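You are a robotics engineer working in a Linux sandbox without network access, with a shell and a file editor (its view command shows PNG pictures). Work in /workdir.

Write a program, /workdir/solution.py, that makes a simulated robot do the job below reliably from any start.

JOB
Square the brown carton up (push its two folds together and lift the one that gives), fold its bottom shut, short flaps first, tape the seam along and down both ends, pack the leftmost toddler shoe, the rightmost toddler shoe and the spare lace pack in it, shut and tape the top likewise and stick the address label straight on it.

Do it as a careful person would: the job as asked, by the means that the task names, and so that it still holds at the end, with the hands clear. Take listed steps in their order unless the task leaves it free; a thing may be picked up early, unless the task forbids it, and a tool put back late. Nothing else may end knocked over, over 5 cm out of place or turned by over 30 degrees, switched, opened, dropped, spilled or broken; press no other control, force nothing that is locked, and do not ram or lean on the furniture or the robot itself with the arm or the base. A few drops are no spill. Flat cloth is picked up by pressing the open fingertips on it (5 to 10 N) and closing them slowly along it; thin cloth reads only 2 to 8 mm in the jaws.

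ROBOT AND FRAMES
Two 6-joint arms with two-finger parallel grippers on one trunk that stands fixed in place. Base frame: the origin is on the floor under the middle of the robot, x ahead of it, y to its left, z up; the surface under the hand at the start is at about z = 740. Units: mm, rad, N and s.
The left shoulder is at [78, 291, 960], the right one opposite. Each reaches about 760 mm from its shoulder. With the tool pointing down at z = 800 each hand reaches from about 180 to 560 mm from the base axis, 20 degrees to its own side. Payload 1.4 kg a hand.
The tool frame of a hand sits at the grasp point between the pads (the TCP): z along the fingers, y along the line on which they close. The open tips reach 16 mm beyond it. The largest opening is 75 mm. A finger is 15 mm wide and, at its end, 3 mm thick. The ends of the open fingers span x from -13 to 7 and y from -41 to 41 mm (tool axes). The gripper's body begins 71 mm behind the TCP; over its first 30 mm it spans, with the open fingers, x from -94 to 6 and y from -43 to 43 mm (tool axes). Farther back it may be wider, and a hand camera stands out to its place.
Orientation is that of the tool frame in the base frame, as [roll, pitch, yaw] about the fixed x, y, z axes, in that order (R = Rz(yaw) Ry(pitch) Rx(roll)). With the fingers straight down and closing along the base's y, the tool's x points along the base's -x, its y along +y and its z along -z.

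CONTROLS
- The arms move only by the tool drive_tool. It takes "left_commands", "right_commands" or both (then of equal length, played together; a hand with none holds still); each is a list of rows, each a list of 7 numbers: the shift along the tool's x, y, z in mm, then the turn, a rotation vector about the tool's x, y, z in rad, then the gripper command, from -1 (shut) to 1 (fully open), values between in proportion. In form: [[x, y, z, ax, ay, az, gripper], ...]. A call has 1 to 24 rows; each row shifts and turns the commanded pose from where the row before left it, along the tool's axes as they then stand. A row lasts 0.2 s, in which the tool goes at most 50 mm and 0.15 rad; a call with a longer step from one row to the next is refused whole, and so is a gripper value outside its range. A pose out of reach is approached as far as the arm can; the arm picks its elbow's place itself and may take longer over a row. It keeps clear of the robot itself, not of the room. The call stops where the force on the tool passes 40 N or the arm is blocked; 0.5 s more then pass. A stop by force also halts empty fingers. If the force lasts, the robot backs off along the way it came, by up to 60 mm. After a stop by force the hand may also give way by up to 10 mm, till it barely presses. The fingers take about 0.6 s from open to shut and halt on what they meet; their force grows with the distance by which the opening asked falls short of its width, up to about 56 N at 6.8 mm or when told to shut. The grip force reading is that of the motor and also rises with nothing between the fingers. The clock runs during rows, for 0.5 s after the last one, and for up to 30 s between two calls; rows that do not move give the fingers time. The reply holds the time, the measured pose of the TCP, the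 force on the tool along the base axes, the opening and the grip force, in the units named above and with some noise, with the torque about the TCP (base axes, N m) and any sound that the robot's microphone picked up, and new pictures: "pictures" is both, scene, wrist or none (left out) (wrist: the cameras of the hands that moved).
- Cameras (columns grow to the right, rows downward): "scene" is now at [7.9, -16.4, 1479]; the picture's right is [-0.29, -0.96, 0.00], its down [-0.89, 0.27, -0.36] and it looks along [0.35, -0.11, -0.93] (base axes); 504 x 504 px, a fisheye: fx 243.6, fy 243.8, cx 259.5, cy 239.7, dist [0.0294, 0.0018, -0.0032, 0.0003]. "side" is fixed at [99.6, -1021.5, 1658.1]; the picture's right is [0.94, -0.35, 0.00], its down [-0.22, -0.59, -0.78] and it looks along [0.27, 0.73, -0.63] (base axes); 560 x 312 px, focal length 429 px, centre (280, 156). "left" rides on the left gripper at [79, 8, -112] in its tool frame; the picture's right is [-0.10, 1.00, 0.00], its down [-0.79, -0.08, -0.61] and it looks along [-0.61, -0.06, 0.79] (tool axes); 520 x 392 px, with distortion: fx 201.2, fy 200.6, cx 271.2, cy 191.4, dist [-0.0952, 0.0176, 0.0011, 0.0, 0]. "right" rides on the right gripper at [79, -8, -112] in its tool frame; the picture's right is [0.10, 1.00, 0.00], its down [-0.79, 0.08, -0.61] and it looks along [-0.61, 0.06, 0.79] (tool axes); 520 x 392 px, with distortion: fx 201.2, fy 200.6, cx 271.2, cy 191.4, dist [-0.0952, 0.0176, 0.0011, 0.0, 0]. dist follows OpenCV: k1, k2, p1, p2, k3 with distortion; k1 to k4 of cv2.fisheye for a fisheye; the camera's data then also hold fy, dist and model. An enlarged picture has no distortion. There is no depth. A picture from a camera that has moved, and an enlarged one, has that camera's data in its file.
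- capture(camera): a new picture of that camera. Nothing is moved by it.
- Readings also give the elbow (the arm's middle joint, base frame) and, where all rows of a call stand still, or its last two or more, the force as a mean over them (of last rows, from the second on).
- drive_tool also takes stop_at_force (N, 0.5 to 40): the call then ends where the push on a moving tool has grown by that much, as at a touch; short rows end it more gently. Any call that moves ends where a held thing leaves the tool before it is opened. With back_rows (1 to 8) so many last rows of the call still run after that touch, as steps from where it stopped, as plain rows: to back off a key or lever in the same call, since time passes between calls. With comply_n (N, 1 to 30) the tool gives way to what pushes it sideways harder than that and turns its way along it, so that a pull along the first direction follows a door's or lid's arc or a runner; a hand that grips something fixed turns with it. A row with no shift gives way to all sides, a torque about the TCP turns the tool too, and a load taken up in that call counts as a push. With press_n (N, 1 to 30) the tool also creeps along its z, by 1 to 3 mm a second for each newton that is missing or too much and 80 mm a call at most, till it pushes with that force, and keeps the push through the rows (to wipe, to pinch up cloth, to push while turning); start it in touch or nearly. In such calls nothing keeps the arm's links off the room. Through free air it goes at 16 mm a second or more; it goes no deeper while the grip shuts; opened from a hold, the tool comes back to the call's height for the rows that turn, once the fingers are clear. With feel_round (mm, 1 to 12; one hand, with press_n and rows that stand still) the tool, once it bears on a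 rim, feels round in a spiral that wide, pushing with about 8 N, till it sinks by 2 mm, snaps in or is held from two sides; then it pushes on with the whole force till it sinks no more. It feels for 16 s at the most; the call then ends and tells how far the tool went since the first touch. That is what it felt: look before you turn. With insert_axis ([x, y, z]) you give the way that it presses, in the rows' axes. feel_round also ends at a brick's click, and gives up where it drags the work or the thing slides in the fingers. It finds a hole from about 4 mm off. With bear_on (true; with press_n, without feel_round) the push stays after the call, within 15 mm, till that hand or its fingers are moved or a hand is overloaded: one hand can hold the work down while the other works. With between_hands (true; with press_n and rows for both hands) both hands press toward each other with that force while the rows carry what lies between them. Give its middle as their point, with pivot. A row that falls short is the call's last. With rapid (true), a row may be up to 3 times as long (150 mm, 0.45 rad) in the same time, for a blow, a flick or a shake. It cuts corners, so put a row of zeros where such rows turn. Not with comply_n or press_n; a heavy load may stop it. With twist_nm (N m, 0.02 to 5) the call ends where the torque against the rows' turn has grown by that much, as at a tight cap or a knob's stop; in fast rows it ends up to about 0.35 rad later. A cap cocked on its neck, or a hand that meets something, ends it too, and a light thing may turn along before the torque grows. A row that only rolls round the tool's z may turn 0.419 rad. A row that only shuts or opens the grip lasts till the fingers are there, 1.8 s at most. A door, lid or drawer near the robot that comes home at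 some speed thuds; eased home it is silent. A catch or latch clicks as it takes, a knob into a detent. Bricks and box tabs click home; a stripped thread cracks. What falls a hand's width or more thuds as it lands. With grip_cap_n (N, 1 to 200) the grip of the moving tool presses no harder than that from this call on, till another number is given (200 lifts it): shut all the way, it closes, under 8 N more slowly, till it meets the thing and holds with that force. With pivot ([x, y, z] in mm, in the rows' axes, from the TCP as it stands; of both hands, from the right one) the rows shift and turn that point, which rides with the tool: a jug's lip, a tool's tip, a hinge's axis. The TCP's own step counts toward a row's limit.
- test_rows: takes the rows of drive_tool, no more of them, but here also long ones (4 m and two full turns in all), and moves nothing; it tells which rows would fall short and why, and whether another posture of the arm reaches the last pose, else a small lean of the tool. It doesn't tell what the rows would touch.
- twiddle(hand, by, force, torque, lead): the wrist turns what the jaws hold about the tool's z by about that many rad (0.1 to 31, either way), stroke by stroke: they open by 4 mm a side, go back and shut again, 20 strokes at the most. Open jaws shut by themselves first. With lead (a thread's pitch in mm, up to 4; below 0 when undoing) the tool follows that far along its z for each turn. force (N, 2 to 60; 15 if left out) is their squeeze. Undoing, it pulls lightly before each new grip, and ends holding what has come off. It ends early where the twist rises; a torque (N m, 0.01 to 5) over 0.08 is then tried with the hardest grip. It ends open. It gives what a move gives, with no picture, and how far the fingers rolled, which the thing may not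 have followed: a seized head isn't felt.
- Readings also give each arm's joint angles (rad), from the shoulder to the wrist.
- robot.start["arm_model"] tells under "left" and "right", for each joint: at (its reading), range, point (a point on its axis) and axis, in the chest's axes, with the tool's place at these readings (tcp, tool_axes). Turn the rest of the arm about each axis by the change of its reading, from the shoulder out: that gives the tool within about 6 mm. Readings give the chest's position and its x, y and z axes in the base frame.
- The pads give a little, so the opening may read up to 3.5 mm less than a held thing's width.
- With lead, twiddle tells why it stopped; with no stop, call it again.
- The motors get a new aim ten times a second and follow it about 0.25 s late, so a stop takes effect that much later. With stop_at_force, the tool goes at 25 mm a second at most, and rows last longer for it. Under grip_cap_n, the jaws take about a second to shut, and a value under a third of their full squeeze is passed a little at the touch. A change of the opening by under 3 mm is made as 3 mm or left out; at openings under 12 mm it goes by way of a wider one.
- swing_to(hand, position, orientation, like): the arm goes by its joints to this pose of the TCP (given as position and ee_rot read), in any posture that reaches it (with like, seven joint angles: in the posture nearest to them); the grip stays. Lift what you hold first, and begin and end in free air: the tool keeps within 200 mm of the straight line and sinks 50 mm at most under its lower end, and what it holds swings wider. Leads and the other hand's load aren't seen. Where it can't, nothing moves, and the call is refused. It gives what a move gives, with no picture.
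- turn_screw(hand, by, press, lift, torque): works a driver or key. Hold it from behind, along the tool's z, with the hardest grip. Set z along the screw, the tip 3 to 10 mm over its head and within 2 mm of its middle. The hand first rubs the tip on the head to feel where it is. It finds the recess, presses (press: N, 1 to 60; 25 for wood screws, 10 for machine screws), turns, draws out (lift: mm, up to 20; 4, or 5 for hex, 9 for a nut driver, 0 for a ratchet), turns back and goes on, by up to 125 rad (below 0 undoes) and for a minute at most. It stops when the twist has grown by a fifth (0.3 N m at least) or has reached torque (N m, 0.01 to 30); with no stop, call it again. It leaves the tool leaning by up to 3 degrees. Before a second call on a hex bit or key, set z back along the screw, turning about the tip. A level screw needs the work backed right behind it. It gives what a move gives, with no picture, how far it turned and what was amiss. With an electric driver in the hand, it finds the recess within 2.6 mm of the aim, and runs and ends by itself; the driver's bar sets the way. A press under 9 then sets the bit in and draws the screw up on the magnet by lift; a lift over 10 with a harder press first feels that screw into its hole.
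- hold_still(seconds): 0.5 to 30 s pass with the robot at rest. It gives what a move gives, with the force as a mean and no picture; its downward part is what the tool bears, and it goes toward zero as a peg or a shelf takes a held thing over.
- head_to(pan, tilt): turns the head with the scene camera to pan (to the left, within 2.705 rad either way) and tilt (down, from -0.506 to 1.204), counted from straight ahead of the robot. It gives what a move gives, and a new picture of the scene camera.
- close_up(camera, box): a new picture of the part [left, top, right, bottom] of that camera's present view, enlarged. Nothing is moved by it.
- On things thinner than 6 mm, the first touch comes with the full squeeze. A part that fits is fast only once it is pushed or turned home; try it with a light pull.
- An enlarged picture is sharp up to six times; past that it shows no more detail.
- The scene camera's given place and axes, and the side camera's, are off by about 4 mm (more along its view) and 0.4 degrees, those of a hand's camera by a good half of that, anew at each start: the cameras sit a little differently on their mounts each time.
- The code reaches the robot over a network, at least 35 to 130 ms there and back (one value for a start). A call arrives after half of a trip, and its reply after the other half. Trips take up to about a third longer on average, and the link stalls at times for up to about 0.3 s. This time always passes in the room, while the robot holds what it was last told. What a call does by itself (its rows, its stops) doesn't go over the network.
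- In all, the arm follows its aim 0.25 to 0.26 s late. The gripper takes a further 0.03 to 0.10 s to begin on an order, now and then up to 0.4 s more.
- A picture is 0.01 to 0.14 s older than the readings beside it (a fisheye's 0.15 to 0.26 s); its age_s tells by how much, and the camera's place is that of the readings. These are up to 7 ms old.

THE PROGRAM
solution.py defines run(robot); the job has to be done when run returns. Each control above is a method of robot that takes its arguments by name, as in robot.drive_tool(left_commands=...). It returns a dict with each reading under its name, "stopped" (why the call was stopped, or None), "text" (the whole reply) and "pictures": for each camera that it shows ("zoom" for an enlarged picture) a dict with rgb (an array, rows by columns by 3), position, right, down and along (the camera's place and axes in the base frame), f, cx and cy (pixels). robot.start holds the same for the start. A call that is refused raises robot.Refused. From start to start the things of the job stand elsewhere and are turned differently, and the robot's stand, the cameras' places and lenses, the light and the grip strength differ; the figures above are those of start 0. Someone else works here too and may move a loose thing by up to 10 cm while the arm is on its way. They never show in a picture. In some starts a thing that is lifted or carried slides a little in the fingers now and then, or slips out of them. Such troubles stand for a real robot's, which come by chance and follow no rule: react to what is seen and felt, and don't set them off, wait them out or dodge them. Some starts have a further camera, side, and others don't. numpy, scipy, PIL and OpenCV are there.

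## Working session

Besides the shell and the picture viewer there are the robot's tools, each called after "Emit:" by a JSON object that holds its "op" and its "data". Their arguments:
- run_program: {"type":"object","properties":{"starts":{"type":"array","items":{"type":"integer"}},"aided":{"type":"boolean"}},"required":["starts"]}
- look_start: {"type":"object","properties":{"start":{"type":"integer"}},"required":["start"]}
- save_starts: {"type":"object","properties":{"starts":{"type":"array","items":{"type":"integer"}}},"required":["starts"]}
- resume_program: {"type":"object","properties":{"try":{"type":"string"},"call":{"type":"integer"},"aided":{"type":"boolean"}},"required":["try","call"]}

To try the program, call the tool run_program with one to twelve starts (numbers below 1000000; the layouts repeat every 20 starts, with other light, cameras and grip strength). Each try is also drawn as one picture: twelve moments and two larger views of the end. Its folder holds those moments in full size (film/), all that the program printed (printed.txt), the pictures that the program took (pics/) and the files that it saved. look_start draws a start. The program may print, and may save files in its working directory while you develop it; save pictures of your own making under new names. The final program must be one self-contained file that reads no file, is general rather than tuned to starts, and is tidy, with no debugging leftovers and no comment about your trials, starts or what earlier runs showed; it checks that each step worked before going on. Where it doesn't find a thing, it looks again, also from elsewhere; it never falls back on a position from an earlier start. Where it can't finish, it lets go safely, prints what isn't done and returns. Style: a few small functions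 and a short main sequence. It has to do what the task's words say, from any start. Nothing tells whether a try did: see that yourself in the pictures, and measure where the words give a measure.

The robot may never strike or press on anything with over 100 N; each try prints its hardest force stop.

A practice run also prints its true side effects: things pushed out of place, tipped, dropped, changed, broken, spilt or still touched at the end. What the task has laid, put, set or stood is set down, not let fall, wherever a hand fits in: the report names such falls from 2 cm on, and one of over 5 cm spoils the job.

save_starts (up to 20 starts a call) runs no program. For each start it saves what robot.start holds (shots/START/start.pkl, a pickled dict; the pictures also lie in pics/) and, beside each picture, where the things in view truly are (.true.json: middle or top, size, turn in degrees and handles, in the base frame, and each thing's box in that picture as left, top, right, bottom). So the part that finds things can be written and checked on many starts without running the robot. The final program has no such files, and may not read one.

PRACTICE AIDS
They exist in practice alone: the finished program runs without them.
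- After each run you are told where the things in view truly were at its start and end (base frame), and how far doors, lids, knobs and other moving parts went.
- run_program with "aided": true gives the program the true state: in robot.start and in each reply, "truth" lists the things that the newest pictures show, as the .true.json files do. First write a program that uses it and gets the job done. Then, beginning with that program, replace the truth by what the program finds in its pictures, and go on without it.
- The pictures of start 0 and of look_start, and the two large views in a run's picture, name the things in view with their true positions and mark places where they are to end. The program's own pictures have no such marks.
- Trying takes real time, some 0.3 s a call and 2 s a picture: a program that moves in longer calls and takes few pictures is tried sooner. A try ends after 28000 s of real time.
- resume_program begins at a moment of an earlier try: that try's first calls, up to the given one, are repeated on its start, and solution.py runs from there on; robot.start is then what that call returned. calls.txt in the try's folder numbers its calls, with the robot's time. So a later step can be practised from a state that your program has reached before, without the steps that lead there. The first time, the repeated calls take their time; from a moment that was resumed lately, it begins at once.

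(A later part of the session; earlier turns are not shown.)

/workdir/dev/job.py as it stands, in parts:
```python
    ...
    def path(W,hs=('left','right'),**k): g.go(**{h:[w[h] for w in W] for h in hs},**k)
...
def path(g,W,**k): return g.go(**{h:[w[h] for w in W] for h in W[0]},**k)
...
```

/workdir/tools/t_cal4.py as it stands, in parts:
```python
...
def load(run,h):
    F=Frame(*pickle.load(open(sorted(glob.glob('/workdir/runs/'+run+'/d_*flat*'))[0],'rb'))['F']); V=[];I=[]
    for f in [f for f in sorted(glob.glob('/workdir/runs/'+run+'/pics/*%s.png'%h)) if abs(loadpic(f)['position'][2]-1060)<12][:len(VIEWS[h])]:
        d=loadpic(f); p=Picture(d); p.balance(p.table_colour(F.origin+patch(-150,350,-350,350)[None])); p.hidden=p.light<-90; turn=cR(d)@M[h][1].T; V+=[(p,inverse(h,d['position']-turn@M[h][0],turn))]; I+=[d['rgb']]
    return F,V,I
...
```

View /workdir/v/a.png

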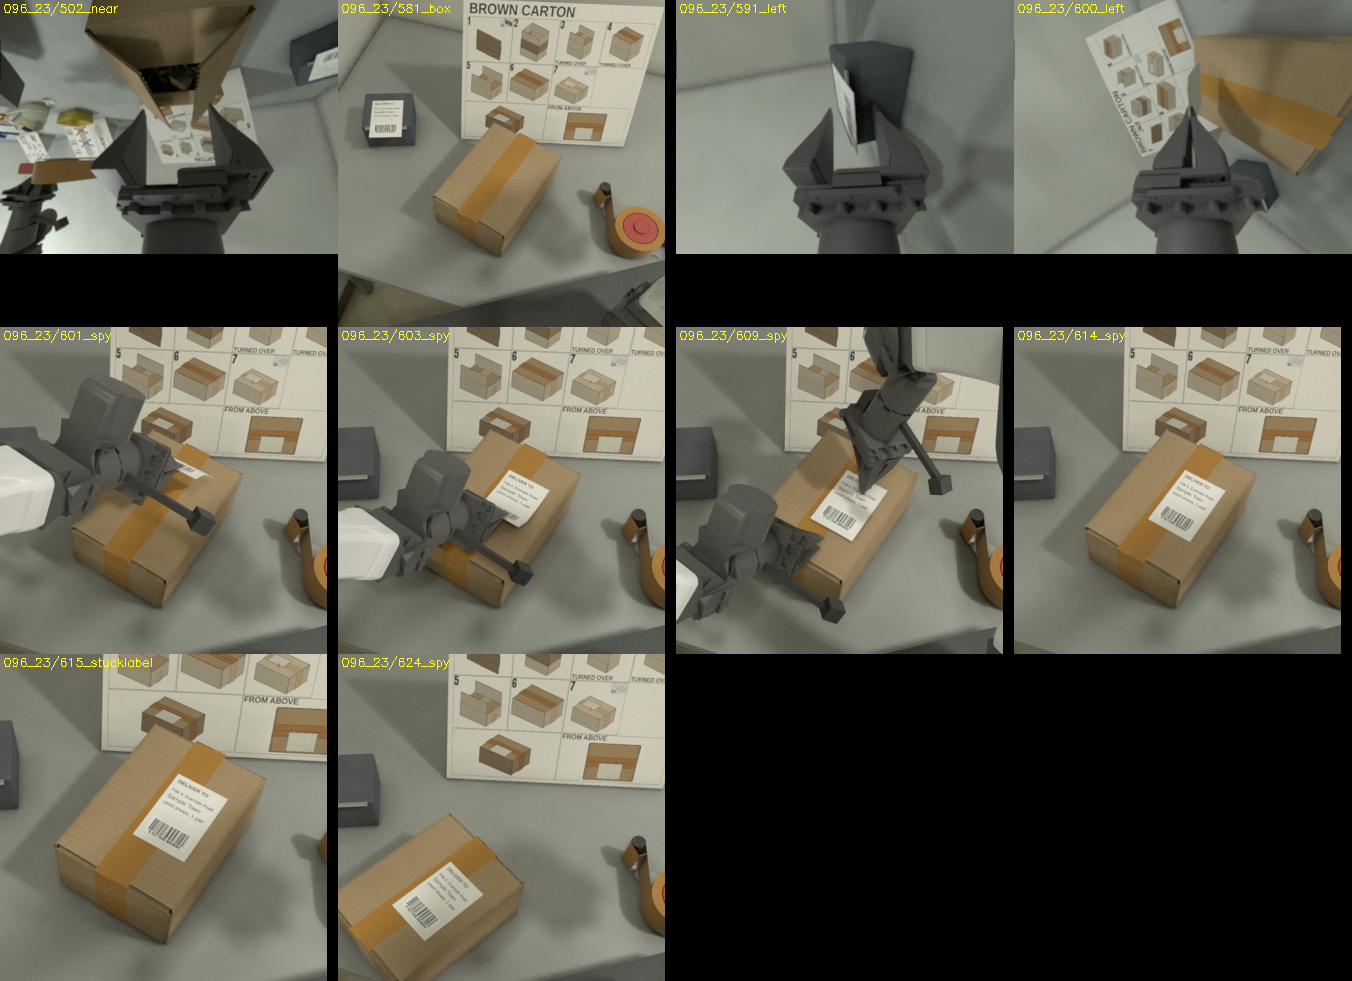

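```bash
cd /workdir; python3 - <<'E'
import pickle,sys
sys.path[:0]=['dev']
from PIL import Image
d=pickle.load(open('runs/096_start23/d_624_spy.pkl','rb')); im=Image.fromarray(d['pic']['rgb']).crop((170,0,504,190)).resize((1169,665),Image.LANCZOS); im.save('v/a.png')
print([t for t in d['truth'] if 'label' in t['name'] or 'inside' in t['name']])
E
```

```text
[{'name': 'brown carton inside', 'top': [344.0, -47.0, 748.0], 'size': [228.0, 158.0], 'yaw': 116.0}, {'name': 'address label', 'centre': [324.0, -61.0, 845.0], 'size': [76.0, 114.0, 0.0], 'yaw': -153.0, 'tilt': 0, 'foot_top_z': [845.0, 845.0]}]
```

View /workdir/v/a.png

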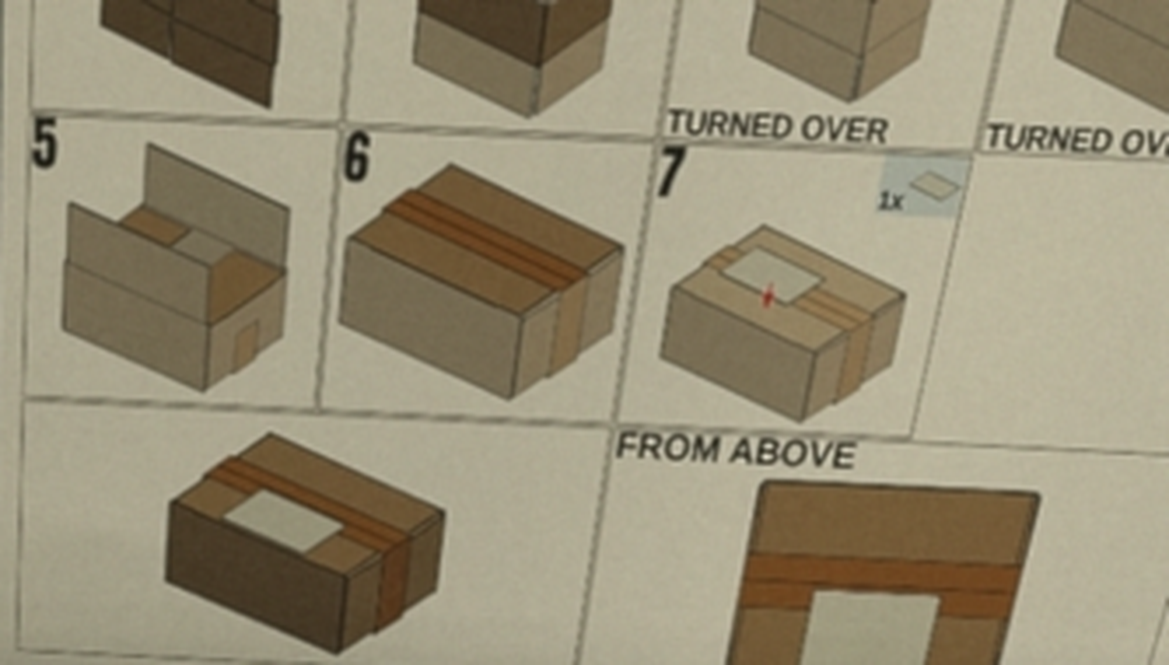

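View /workdir/runs/096_start23/film.png

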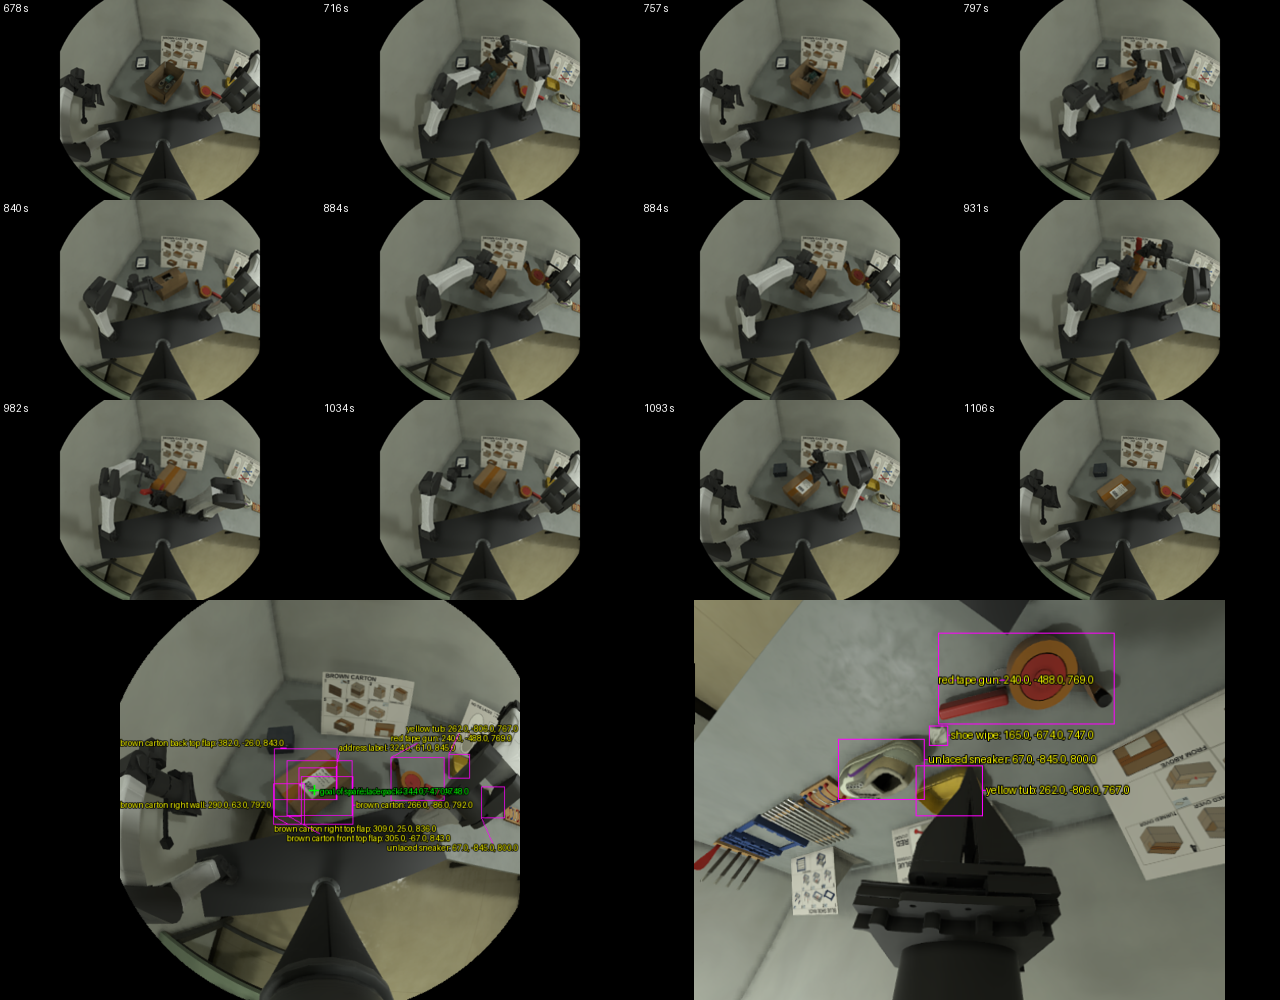

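```bash
cd /workdir; wc -l sol/*.py dev/*.py; cat sol/a_base.py
```

```text
   360 sol/a_base.py
   372 sol/b_see.py
   183 sol/c_flat.py
   302 sol/d_box.py
   180 sol/e_tape.py
    44 sol/f_pack.py
    85 sol/g_label.py
    28 sol/h_run.py
    23 dev/calplan.py
    45 dev/calplan2.py
    43 dev/calplan3.py
    17 dev/calplan4.py
    34 dev/cam.py
    33 dev/col.py
     9 dev/d0.py
    11 dev/exp043.py
    29 dev/exp067.py
    29 dev/exp072.py
    22 dev/fitcol.py
    76 dev/full.py
    50 dev/gun.py
   116 dev/harness.py
   204 dev/job.py
    47 dev/kin.py
    60 dev/mock.py
    20 dev/plan2.py
    16 dev/plan3.py
    20 dev/plan4.py
    22 dev/plan5.py
    35 dev/plan_flaps.py
    27 dev/plan_tape.py
   122 dev/rig.py
     3 dev/stub.py
    23 dev/styles.py
  2690 total
"""Set up, tape, pack, shut and label a carton with two arms. Units: mm, N, degrees (joints in rad)."""
import re
from collections import namedtuple

import cv2
import numpy as np
from scipy.optimize import least_squares, minimize
from scipy.spatial.transform import Rotation

TABLE = 740.0
X, Y, Z = np.eye(3)
NIL = np.zeros(3)
TIP = np.array([-3.0, 0.0, 13.0])    # middle of the shut fingertips, tool axes

# The tool's point `at` is to be at `point` and push with `push` there; jaw is the opening (None: as it is).
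Goal = namedtuple("Goal", "point turn jaw push at", defaults=(None, NIL, TIP))


class Trouble(Exception):
    """A step did not work."""


# ---------------------------------------------------------------- geometry

def vec(*values):
    return np.array(values, float)


def unit(v):
    return v / np.linalg.norm(v)


def sin(deg):
    return np.sin(np.radians(deg))


def cos(deg):
    return np.cos(np.radians(deg))


def heading(deg):
    return vec(cos(deg), sin(deg), 0)


def bearing(v):
    return np.degrees(np.arctan2(v[1], v[0]))


def wrap(deg, period=360):
    return (deg + period / 2) % period - period / 2


def spin(axis, deg):
    """Matrix of a turn about a unit axis."""
    k = np.array([[0, -axis[2], axis[1]], [axis[2], 0, -axis[0]], [-axis[1], axis[0], 0]])
    return np.eye(3) + sin(deg) * k + (1 - cos(deg)) * k @ k


def turn_between(one, other):
    return Rotation.from_matrix(one.T @ other).as_rotvec()


def tool(fingers, camera):
    """Tool axes from the way that the fingers point and the side that the camera is on."""
    z = unit(fingers)
    x = unit(camera - z * (camera @ z))
    return np.c_[x, np.cross(z, x), z]


def slant(toward, deg):
    """Straight down, swung by deg toward a level direction."""
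    return toward * sin(deg) - Z * cos(deg)


class Frame:
    """An upright frame: its origin and the heading of its x axis."""

    def __init__(self, x, y, z, deg):
        self.origin, self.deg, self.turn = vec(x, y, z), deg, spin(Z, deg)

    def at(self, points):
        return self.origin + np.asarray(points) @ self.turn.T

    def local(self, points):
        return (points - self.origin) @ self.turn

    def moved(self, *by):
        return Frame(*self.at(by), self.deg)

    def toward(self, other, part):
        return Frame(*self.origin + (other.origin - self.origin) * part, self.deg + (other.deg - self.deg) * part)

    def apart(self, other):
        """About how far the corners of a carton go from one frame to the other."""
        return np.hypot(*(other.origin - self.origin)[:2]) + 2.5 * abs(other.deg - self.deg)

    def goal(self, point, turn, jaw=None, push=NIL, at=TIP):
        return Goal(self.at(point), self.turn @ turn, jaw, self.turn @ push, at)


def grid(*axes):
    return np.stack(np.meshgrid(*axes, indexing="ij"), -1).reshape(-1, len(axes)).astype(float)


def patch(x0, x1, y0, y1, z=0):
    """Points all over a level rectangle."""
    return grid(np.linspace(x0, x1, 2 + int(x1 - x0) // 25), np.linspace(y0, y1, 2 + int(y1 - y0) // 25), [z])


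# ---------------------------------------------------------------- arms

SIDE = {"left": 1, "right": -1}
SHOULDER = {"left": vec(60, 300, 960), "right": vec(60, -300, 960)}
UPPER_ARM, FOREARM, FOREARM_BEND, WRIST = 264.0, np.hypot(245, 60), np.arctan2(60, 245), 74.0
WRIST_TO_TCP = vec(44, 0, 166.3)
HAND_CORNERS = np.r_[[vec(79, 0, -114)], grid([-90, 2], [-39, 39], [-86])]     # the camera and the gripper's body
PLATE_CORNER = vec(165, 430, 860)
HANGING = np.diag([-1.0, 1.0, -1.0])
LOW = vec(-2.58, -1.53, 0.40, -1.53, 0.04, -2.05)
HIGH = vec(3.01, 2.05, 3.05, 1.53, 3.10, 2.05)
STIFFNESS = vec(80, 80, 80, 10, 10, 10)               # N m / rad
FRICTION = vec(5, 10, 9, 7, 7, 6) / 1000              # how far a moving joint trails its command
FLAWLESS = np.zeros(11)       # an arm's flaws: what its joint readings are off by, and the shift and tilt of its foot


def foot(hand, flaws):
    """Where an arm's first joint is, and how it is tilted."""
    return SHOULDER[hand] + flaws[6:9], spin(X, flaws[9]) @ spin(Y, flaws[10])


def forward(hand, q, flaws=FLAWLESS):
    """TCP, tool axes, and a point and the direction of each joint's axis."""
    k, d, (base, tilt) = SIDE[hand], np.degrees(q) + flaws[:6], foot(hand, flaws)
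    swivel = tilt @ spin(Z, -k * d[0])
    shoulder = base + swivel @ (20 * X)
    elbow = shoulder + swivel @ spin(Y, d[1]) @ (UPPER_ARM * Z)
    knuckle = elbow + swivel @ spin(Y, d[1] + d[2] - 90) @ vec(245, 0, 60)
    pitched = swivel @ spin(Y, d[1] + d[2] + d[3] - 180)
    wrist = knuckle - pitched @ (WRIST * Z)
    yawed = pitched @ spin(X, k * (d[4] - 90))
    turn = yawed @ spin(Z, k * d[5]) @ HANGING
    points = np.array([base, shoulder, elbow, knuckle, wrist, wrist])
    axes = np.array([-k * tilt[:, 2], swivel[:, 1], swivel[:, 1], swivel[:, 1], k * pitched[:, 0], k * yawed[:, 2]])
    return wrist + turn @ WRIST_TO_TCP, turn, points, axes


def inverse(hand, tcp, turn, flaws=FLAWLESS):
    """Joint angles for a pose, whatever their ranges; too far out, the elbow comes out straight."""
    base, tilt = foot(hand, flaws)
    k, wrist = SIDE[hand], (tcp - turn @ WRIST_TO_TCP - base) @ tilt
    swivel = bearing(wrist)
    m = spin(Z, -swivel) @ tilt.T @ turn @ HANGING
    pitch = np.arctan2(m[0, 2], m[2, 2])
    out, up = np.hypot(*wrist[:2]) - 20 + WRIST * np.sin(pitch), wrist[2] + WRIST * np.cos(pitch)
    span = np.clip(np.hypot(out, up), 20, UPPER_ARM + FOREARM - 1e-3)
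    lift = np.arctan2(out, up) - np.arccos((UPPER_ARM**2 + span**2 - FOREARM**2) / (2 * UPPER_ARM * span))
    elbow = np.pi + FOREARM_BEND - np.arccos((UPPER_ARM**2 + FOREARM**2 - span**2) / (2 * UPPER_ARM * FOREARM))
    return vec(-k * np.radians(swivel), lift, elbow, wrap(pitch - lift - elbow + np.pi, 2 * np.pi),
               np.pi / 2 - k * np.arcsin(np.clip(m[1, 2], -1, 1)), k * np.arctan2(m[1, 0], m[1, 1])) - np.radians(flaws[:6])


def overlaps(tcp, turn, points):
    """By how much an arm comes too near to the head's mast, and to the plate that it stands on."""
    links = np.r_[np.linspace(points[2], points[3], 5), points[4:5]]
    balls = np.r_[points[3:5], tcp + HAND_CORNERS @ turn.T]
    beyond = np.c_[balls[:, 0], abs(balls[:, 1]), balls[:, 2]] - PLATE_CORNER
    gaps = np.linalg.norm(beyond.clip(0), axis=1) + beyond.max(1).clip(None, 0) - [55, 52, 33, 17, 17, 17, 17]
    return vec(101 - np.hypot(links[:, 0] + 35, links[:, 1]).min(), -gaps.min()).clip(0)


def posture(hand, goal, flaws=FLAWLESS):
    """Joint angles for a goal; near a limit the tool leans about its point as little as needed."""
    q, low, high = inverse(hand, goal.point - goal.turn @ goal.at, goal.turn, flaws), LOW + 0.06, HIGH - 0.06
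    if (q > low).all() and (q < high).all() and not overlaps(*forward(hand, q, flaws)[:3]).any():
        return q

    def miss(q):
        tcp, turn, points, _ = forward(hand, q, flaws)
        return np.r_[tcp + turn @ goal.at - goal.point, 15 * turn_between(goal.turn, turn), overlaps(tcp, turn, points) / 3]
    fit = least_squares(miss, np.clip(q, low + 0.05, high - 0.05), bounds=(low, high), xtol=1e-5)
    if np.linalg.norm(fit.fun[:3]) > 8:
        raise Trouble(f"the {hand} hand can't reach {goal.point.round()}")
    return fit.x


def lean(hand, goal):
    """By how many degrees the tool has to lean to get to a goal."""
    try:
        return np.degrees(np.linalg.norm(turn_between(goal.turn, forward(hand, posture(hand, goal))[1])))
    except Trouble:
        return 180


def jacobian(hand, q, at):
    """Metres that the tool's point `at` moves for each rad of each joint."""
    tcp, turn, points, axes = forward(hand, q)
    return np.cross(axes, tcp + turn @ at - points).T / 1000


class Arm:
    """What one soft arm has been told, and what it takes to make it land or push where it should."""

    def __init__(self, hand, reading):
        self.hand, self.flaws = hand, FLAWLESS
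        self.read(reading)
        self.jaw = np.clip(self.opening, 0, 75)
        self.load = (NIL, 0.0)        # where a held thing's weight acts (tool axes), and how much
        self.restart()

    def read(self, reply):
        turn = Rotation.from_euler("xyz", reply[self.hand + "_ee_rot"]).as_matrix()
        self.angles = inverse(self.hand, vec(*reply[self.hand + "_position"]), turn)
        self.tcp, self.turn = forward(self.hand, self.angles, self.flaws)[:2]
        self.opening, self.joints = reply[self.hand + "_grip_width"], reply[self.hand + "_joint angles"]

    def restart(self):
        self.goal = Goal(self.place(), self.turn)
        self.wish = self.told = self.angles
        self.rub, self.trim = np.zeros(6), NIL

    def place(self, at=TIP):
        return self.tcp + self.turn @ at

    def miss(self):
        return self.goal.point - self.place(self.goal.at)

    def aim(self, goal):
        """Joint command for a goal: its posture, plus what the push, the load and the friction take."""
        q = posture(self.hand, goal, self.flaws)
        torque = jacobian(self.hand, q, goal.at).T @ (goal.push + self.trim)
        torque += jacobian(self.hand, q, self.load[0]).T @ (Z * self.load[1])
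        wish = q + torque / STIFFNESS
        self.rub = np.clip(self.rub + (wish - self.wish) / 0.006, -1, 1)
        self.goal, self.wish, self.jaw = goal, wish, self.jaw if goal.jaw is None else goal.jaw
        return np.clip(wish + self.rub * FRICTION, LOW + 0.01, HIGH - 0.01)

    def line_to(self, goal, count):
        """Goals on the straight way to a goal, turned as the joints would have it."""
        start, end = posture(self.hand, self.goal, self.flaws), posture(self.hand, goal, self.flaws)
        tcp, turn = forward(self.hand, start, self.flaws)[:2]
        return [goal._replace(point=point, turn=forward(self.hand, q, self.flaws)[1]) for point, q in
                zip(np.linspace(tcp + turn @ goal.at, goal.point, count + 1), np.linspace(start, end, count + 1))][1:-1] + [goal]

    def rows_to(self, q, count):
        poses = [forward(self.hand, self.told + (q - self.told) * i / count)[:2] for i in range(count + 1)]
        return [[*(r0.T @ (p1 - p0)), *turn_between(r0, r1), self.jaw / 37.5 - 1]
                for (p0, r0), (p1, r1) in zip(poses, poses[1:])]

    def strain(self):
        """The force that the arm spends on top of the goal's push, by how far it is off."""
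        j = jacobian(self.hand, self.angles, self.goal.at)
        return self.trim + np.linalg.solve(j / STIFFNESS @ j.T, self.miss() / 1000)

    def learn(self, most):
        trim = 0.25 * self.trim + 0.75 * self.strain()
        self.trim = trim * min(1, most / (np.linalg.norm(trim) + 1e-9))


class Arms:
    def __init__(self, robot):
        self.robot = robot
        self.left, self.right = Arm("left", robot.start), Arm("right", robot.start)
        self.heard, self.astray = "", set()

    def __getitem__(self, hand):
        return getattr(self, hand)

    def call(self, name, **arguments):
        try:
            reply = getattr(self.robot, name)(**arguments)
        except self.robot.Refused as refusal:
            raise Trouble(f"{name} was refused: {refusal}")
        if "left_position" in reply:
            self.left.read(reply)
            self.right.read(reply)
        return reply

    def drive(self, rows, **options):
        self.heard = ""
        for first in range(0, len(next(iter(rows.values()))), 24):
            commands = {f"{hand}_commands": np.array(r[first:first + 24]).tolist() for hand, r in rows.items()}
            reply = self.call("drive_tool", pictures="none", **commands, **options)
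            self.heard += reply["text"].partition("heard:")[2]
            short = [float(mm) for mm in re.findall(r"short by ([\d.]+) mm", reply["text"])]
            if reply["stopped"] or short:
                self.astray |= rows.keys()
            if reply["stopped"] or sum(short) > 12:
                for hand in rows:
                    self[hand].restart()
                raise Trouble(reply["stopped"] or "an arm fell short")

    def regain(self):
        """Rows count from the last command, so an arm that fell short of one is given it anew."""
        while self.astray:
            arm = self[self.astray.pop()]
            tcp, turn = forward(arm.hand, arm.told)[:2]
            self.call("swing_to", hand=arm.hand, position=tcp.tolist(), like=list(arm.joints),
                      orientation=Rotation.from_matrix(turn).as_euler("xyz").tolist())

    def move(self, *steps, speed=30, wait=0, trim=0):
        """Go through steps, each {hand: Goal}, at speed mm a row. With trim, what was missed at the end
        is made up for in the following moves, by so many newtons at most."""
        hands = [hand for hand in SIDE if any(hand in step for step in steps)]
        rows = {hand: [] for hand in hands}
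        for hand in hands if not trim else ():
            self[hand].trim = NIL
        for step in steps:
            aims = {h: self[h].aim(step[h]) if h in step else self[h].told for h in hands}
            count = 1
            while True:
                part = np.array([self[h].rows_to(aims[h], count) for h in hands])
                over = max(np.linalg.norm(part[..., :3], axis=2).max() / speed,
                           np.linalg.norm(part[..., 3:6], axis=2).max() / min(0.145, 0.03 + speed / 250))
                if over <= 1:
                    break
                count = max(count + 1, int(count * over))
            for hand, more in zip(hands, part):
                rows[hand] += more.tolist()
                self[hand].told = aims[hand]
        for hand in hands:
            rows[hand] += [[0] * 6 + rows[hand][-1][6:]] * wait
        self.drive(rows)
        for hand in hands if trim else ():
            self[hand].learn(trim)

    def travel(self, step, speed=45):
        """Go a long way in free air."""
        lines = {hand: self[hand].line_to(goal, 7) for hand, goal in step.items()}
        self.move(*[dict(zip(lines, goals)) for goals in zip(*lines.values())], speed=speed)

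    def settle(self, step, speed=20, within=2.5):
        """Go to a step in free air and correct the landing."""
        for hand in step:
            self[hand].trim = NIL
        for _ in range(3):
            self.move(step, speed=speed, trim=4)
            if all(np.linalg.norm(self[hand].miss()) < within for hand in step):
                break

    def bear(self, hand, push):
        """Push on what the hand touches with this force, wherever it turns out to be."""
        arm, start, way = self[hand], self[hand].goal.point, unit(push)
        self.move({hand: arm.goal._replace(push=push)}, speed=6)
        for _ in range(2):
            sunk = (arm.place(arm.goal.at) - start) @ way
            if abs(sunk) > 22:
                raise Trouble(f"the {hand} hand doesn't bear where it should")
            self.move({hand: arm.goal._replace(point=start + way * sunk)}, speed=6, trim=3)
        print("   bear %s %.0f" % (hand, sunk), arm.miss())

    def shift(self, speed=20, **by):
        """Shift hands from their last goals, and stop pushing."""
        self.move({h: self[h].goal._replace(point=self[h].goal.point + d, push=NIL) for h, d in by.items()},
                  speed=speed)

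    def grip(self, hand, jaw, most=200):
        """Open or shut the jaws where the hand is, and tell the opening."""
        self[hand].jaw = jaw
        self.drive({hand: [[0] * 6 + [jaw / 37.5 - 1]] * 3}, grip_cap_n=most)
        return self[hand].opening
```

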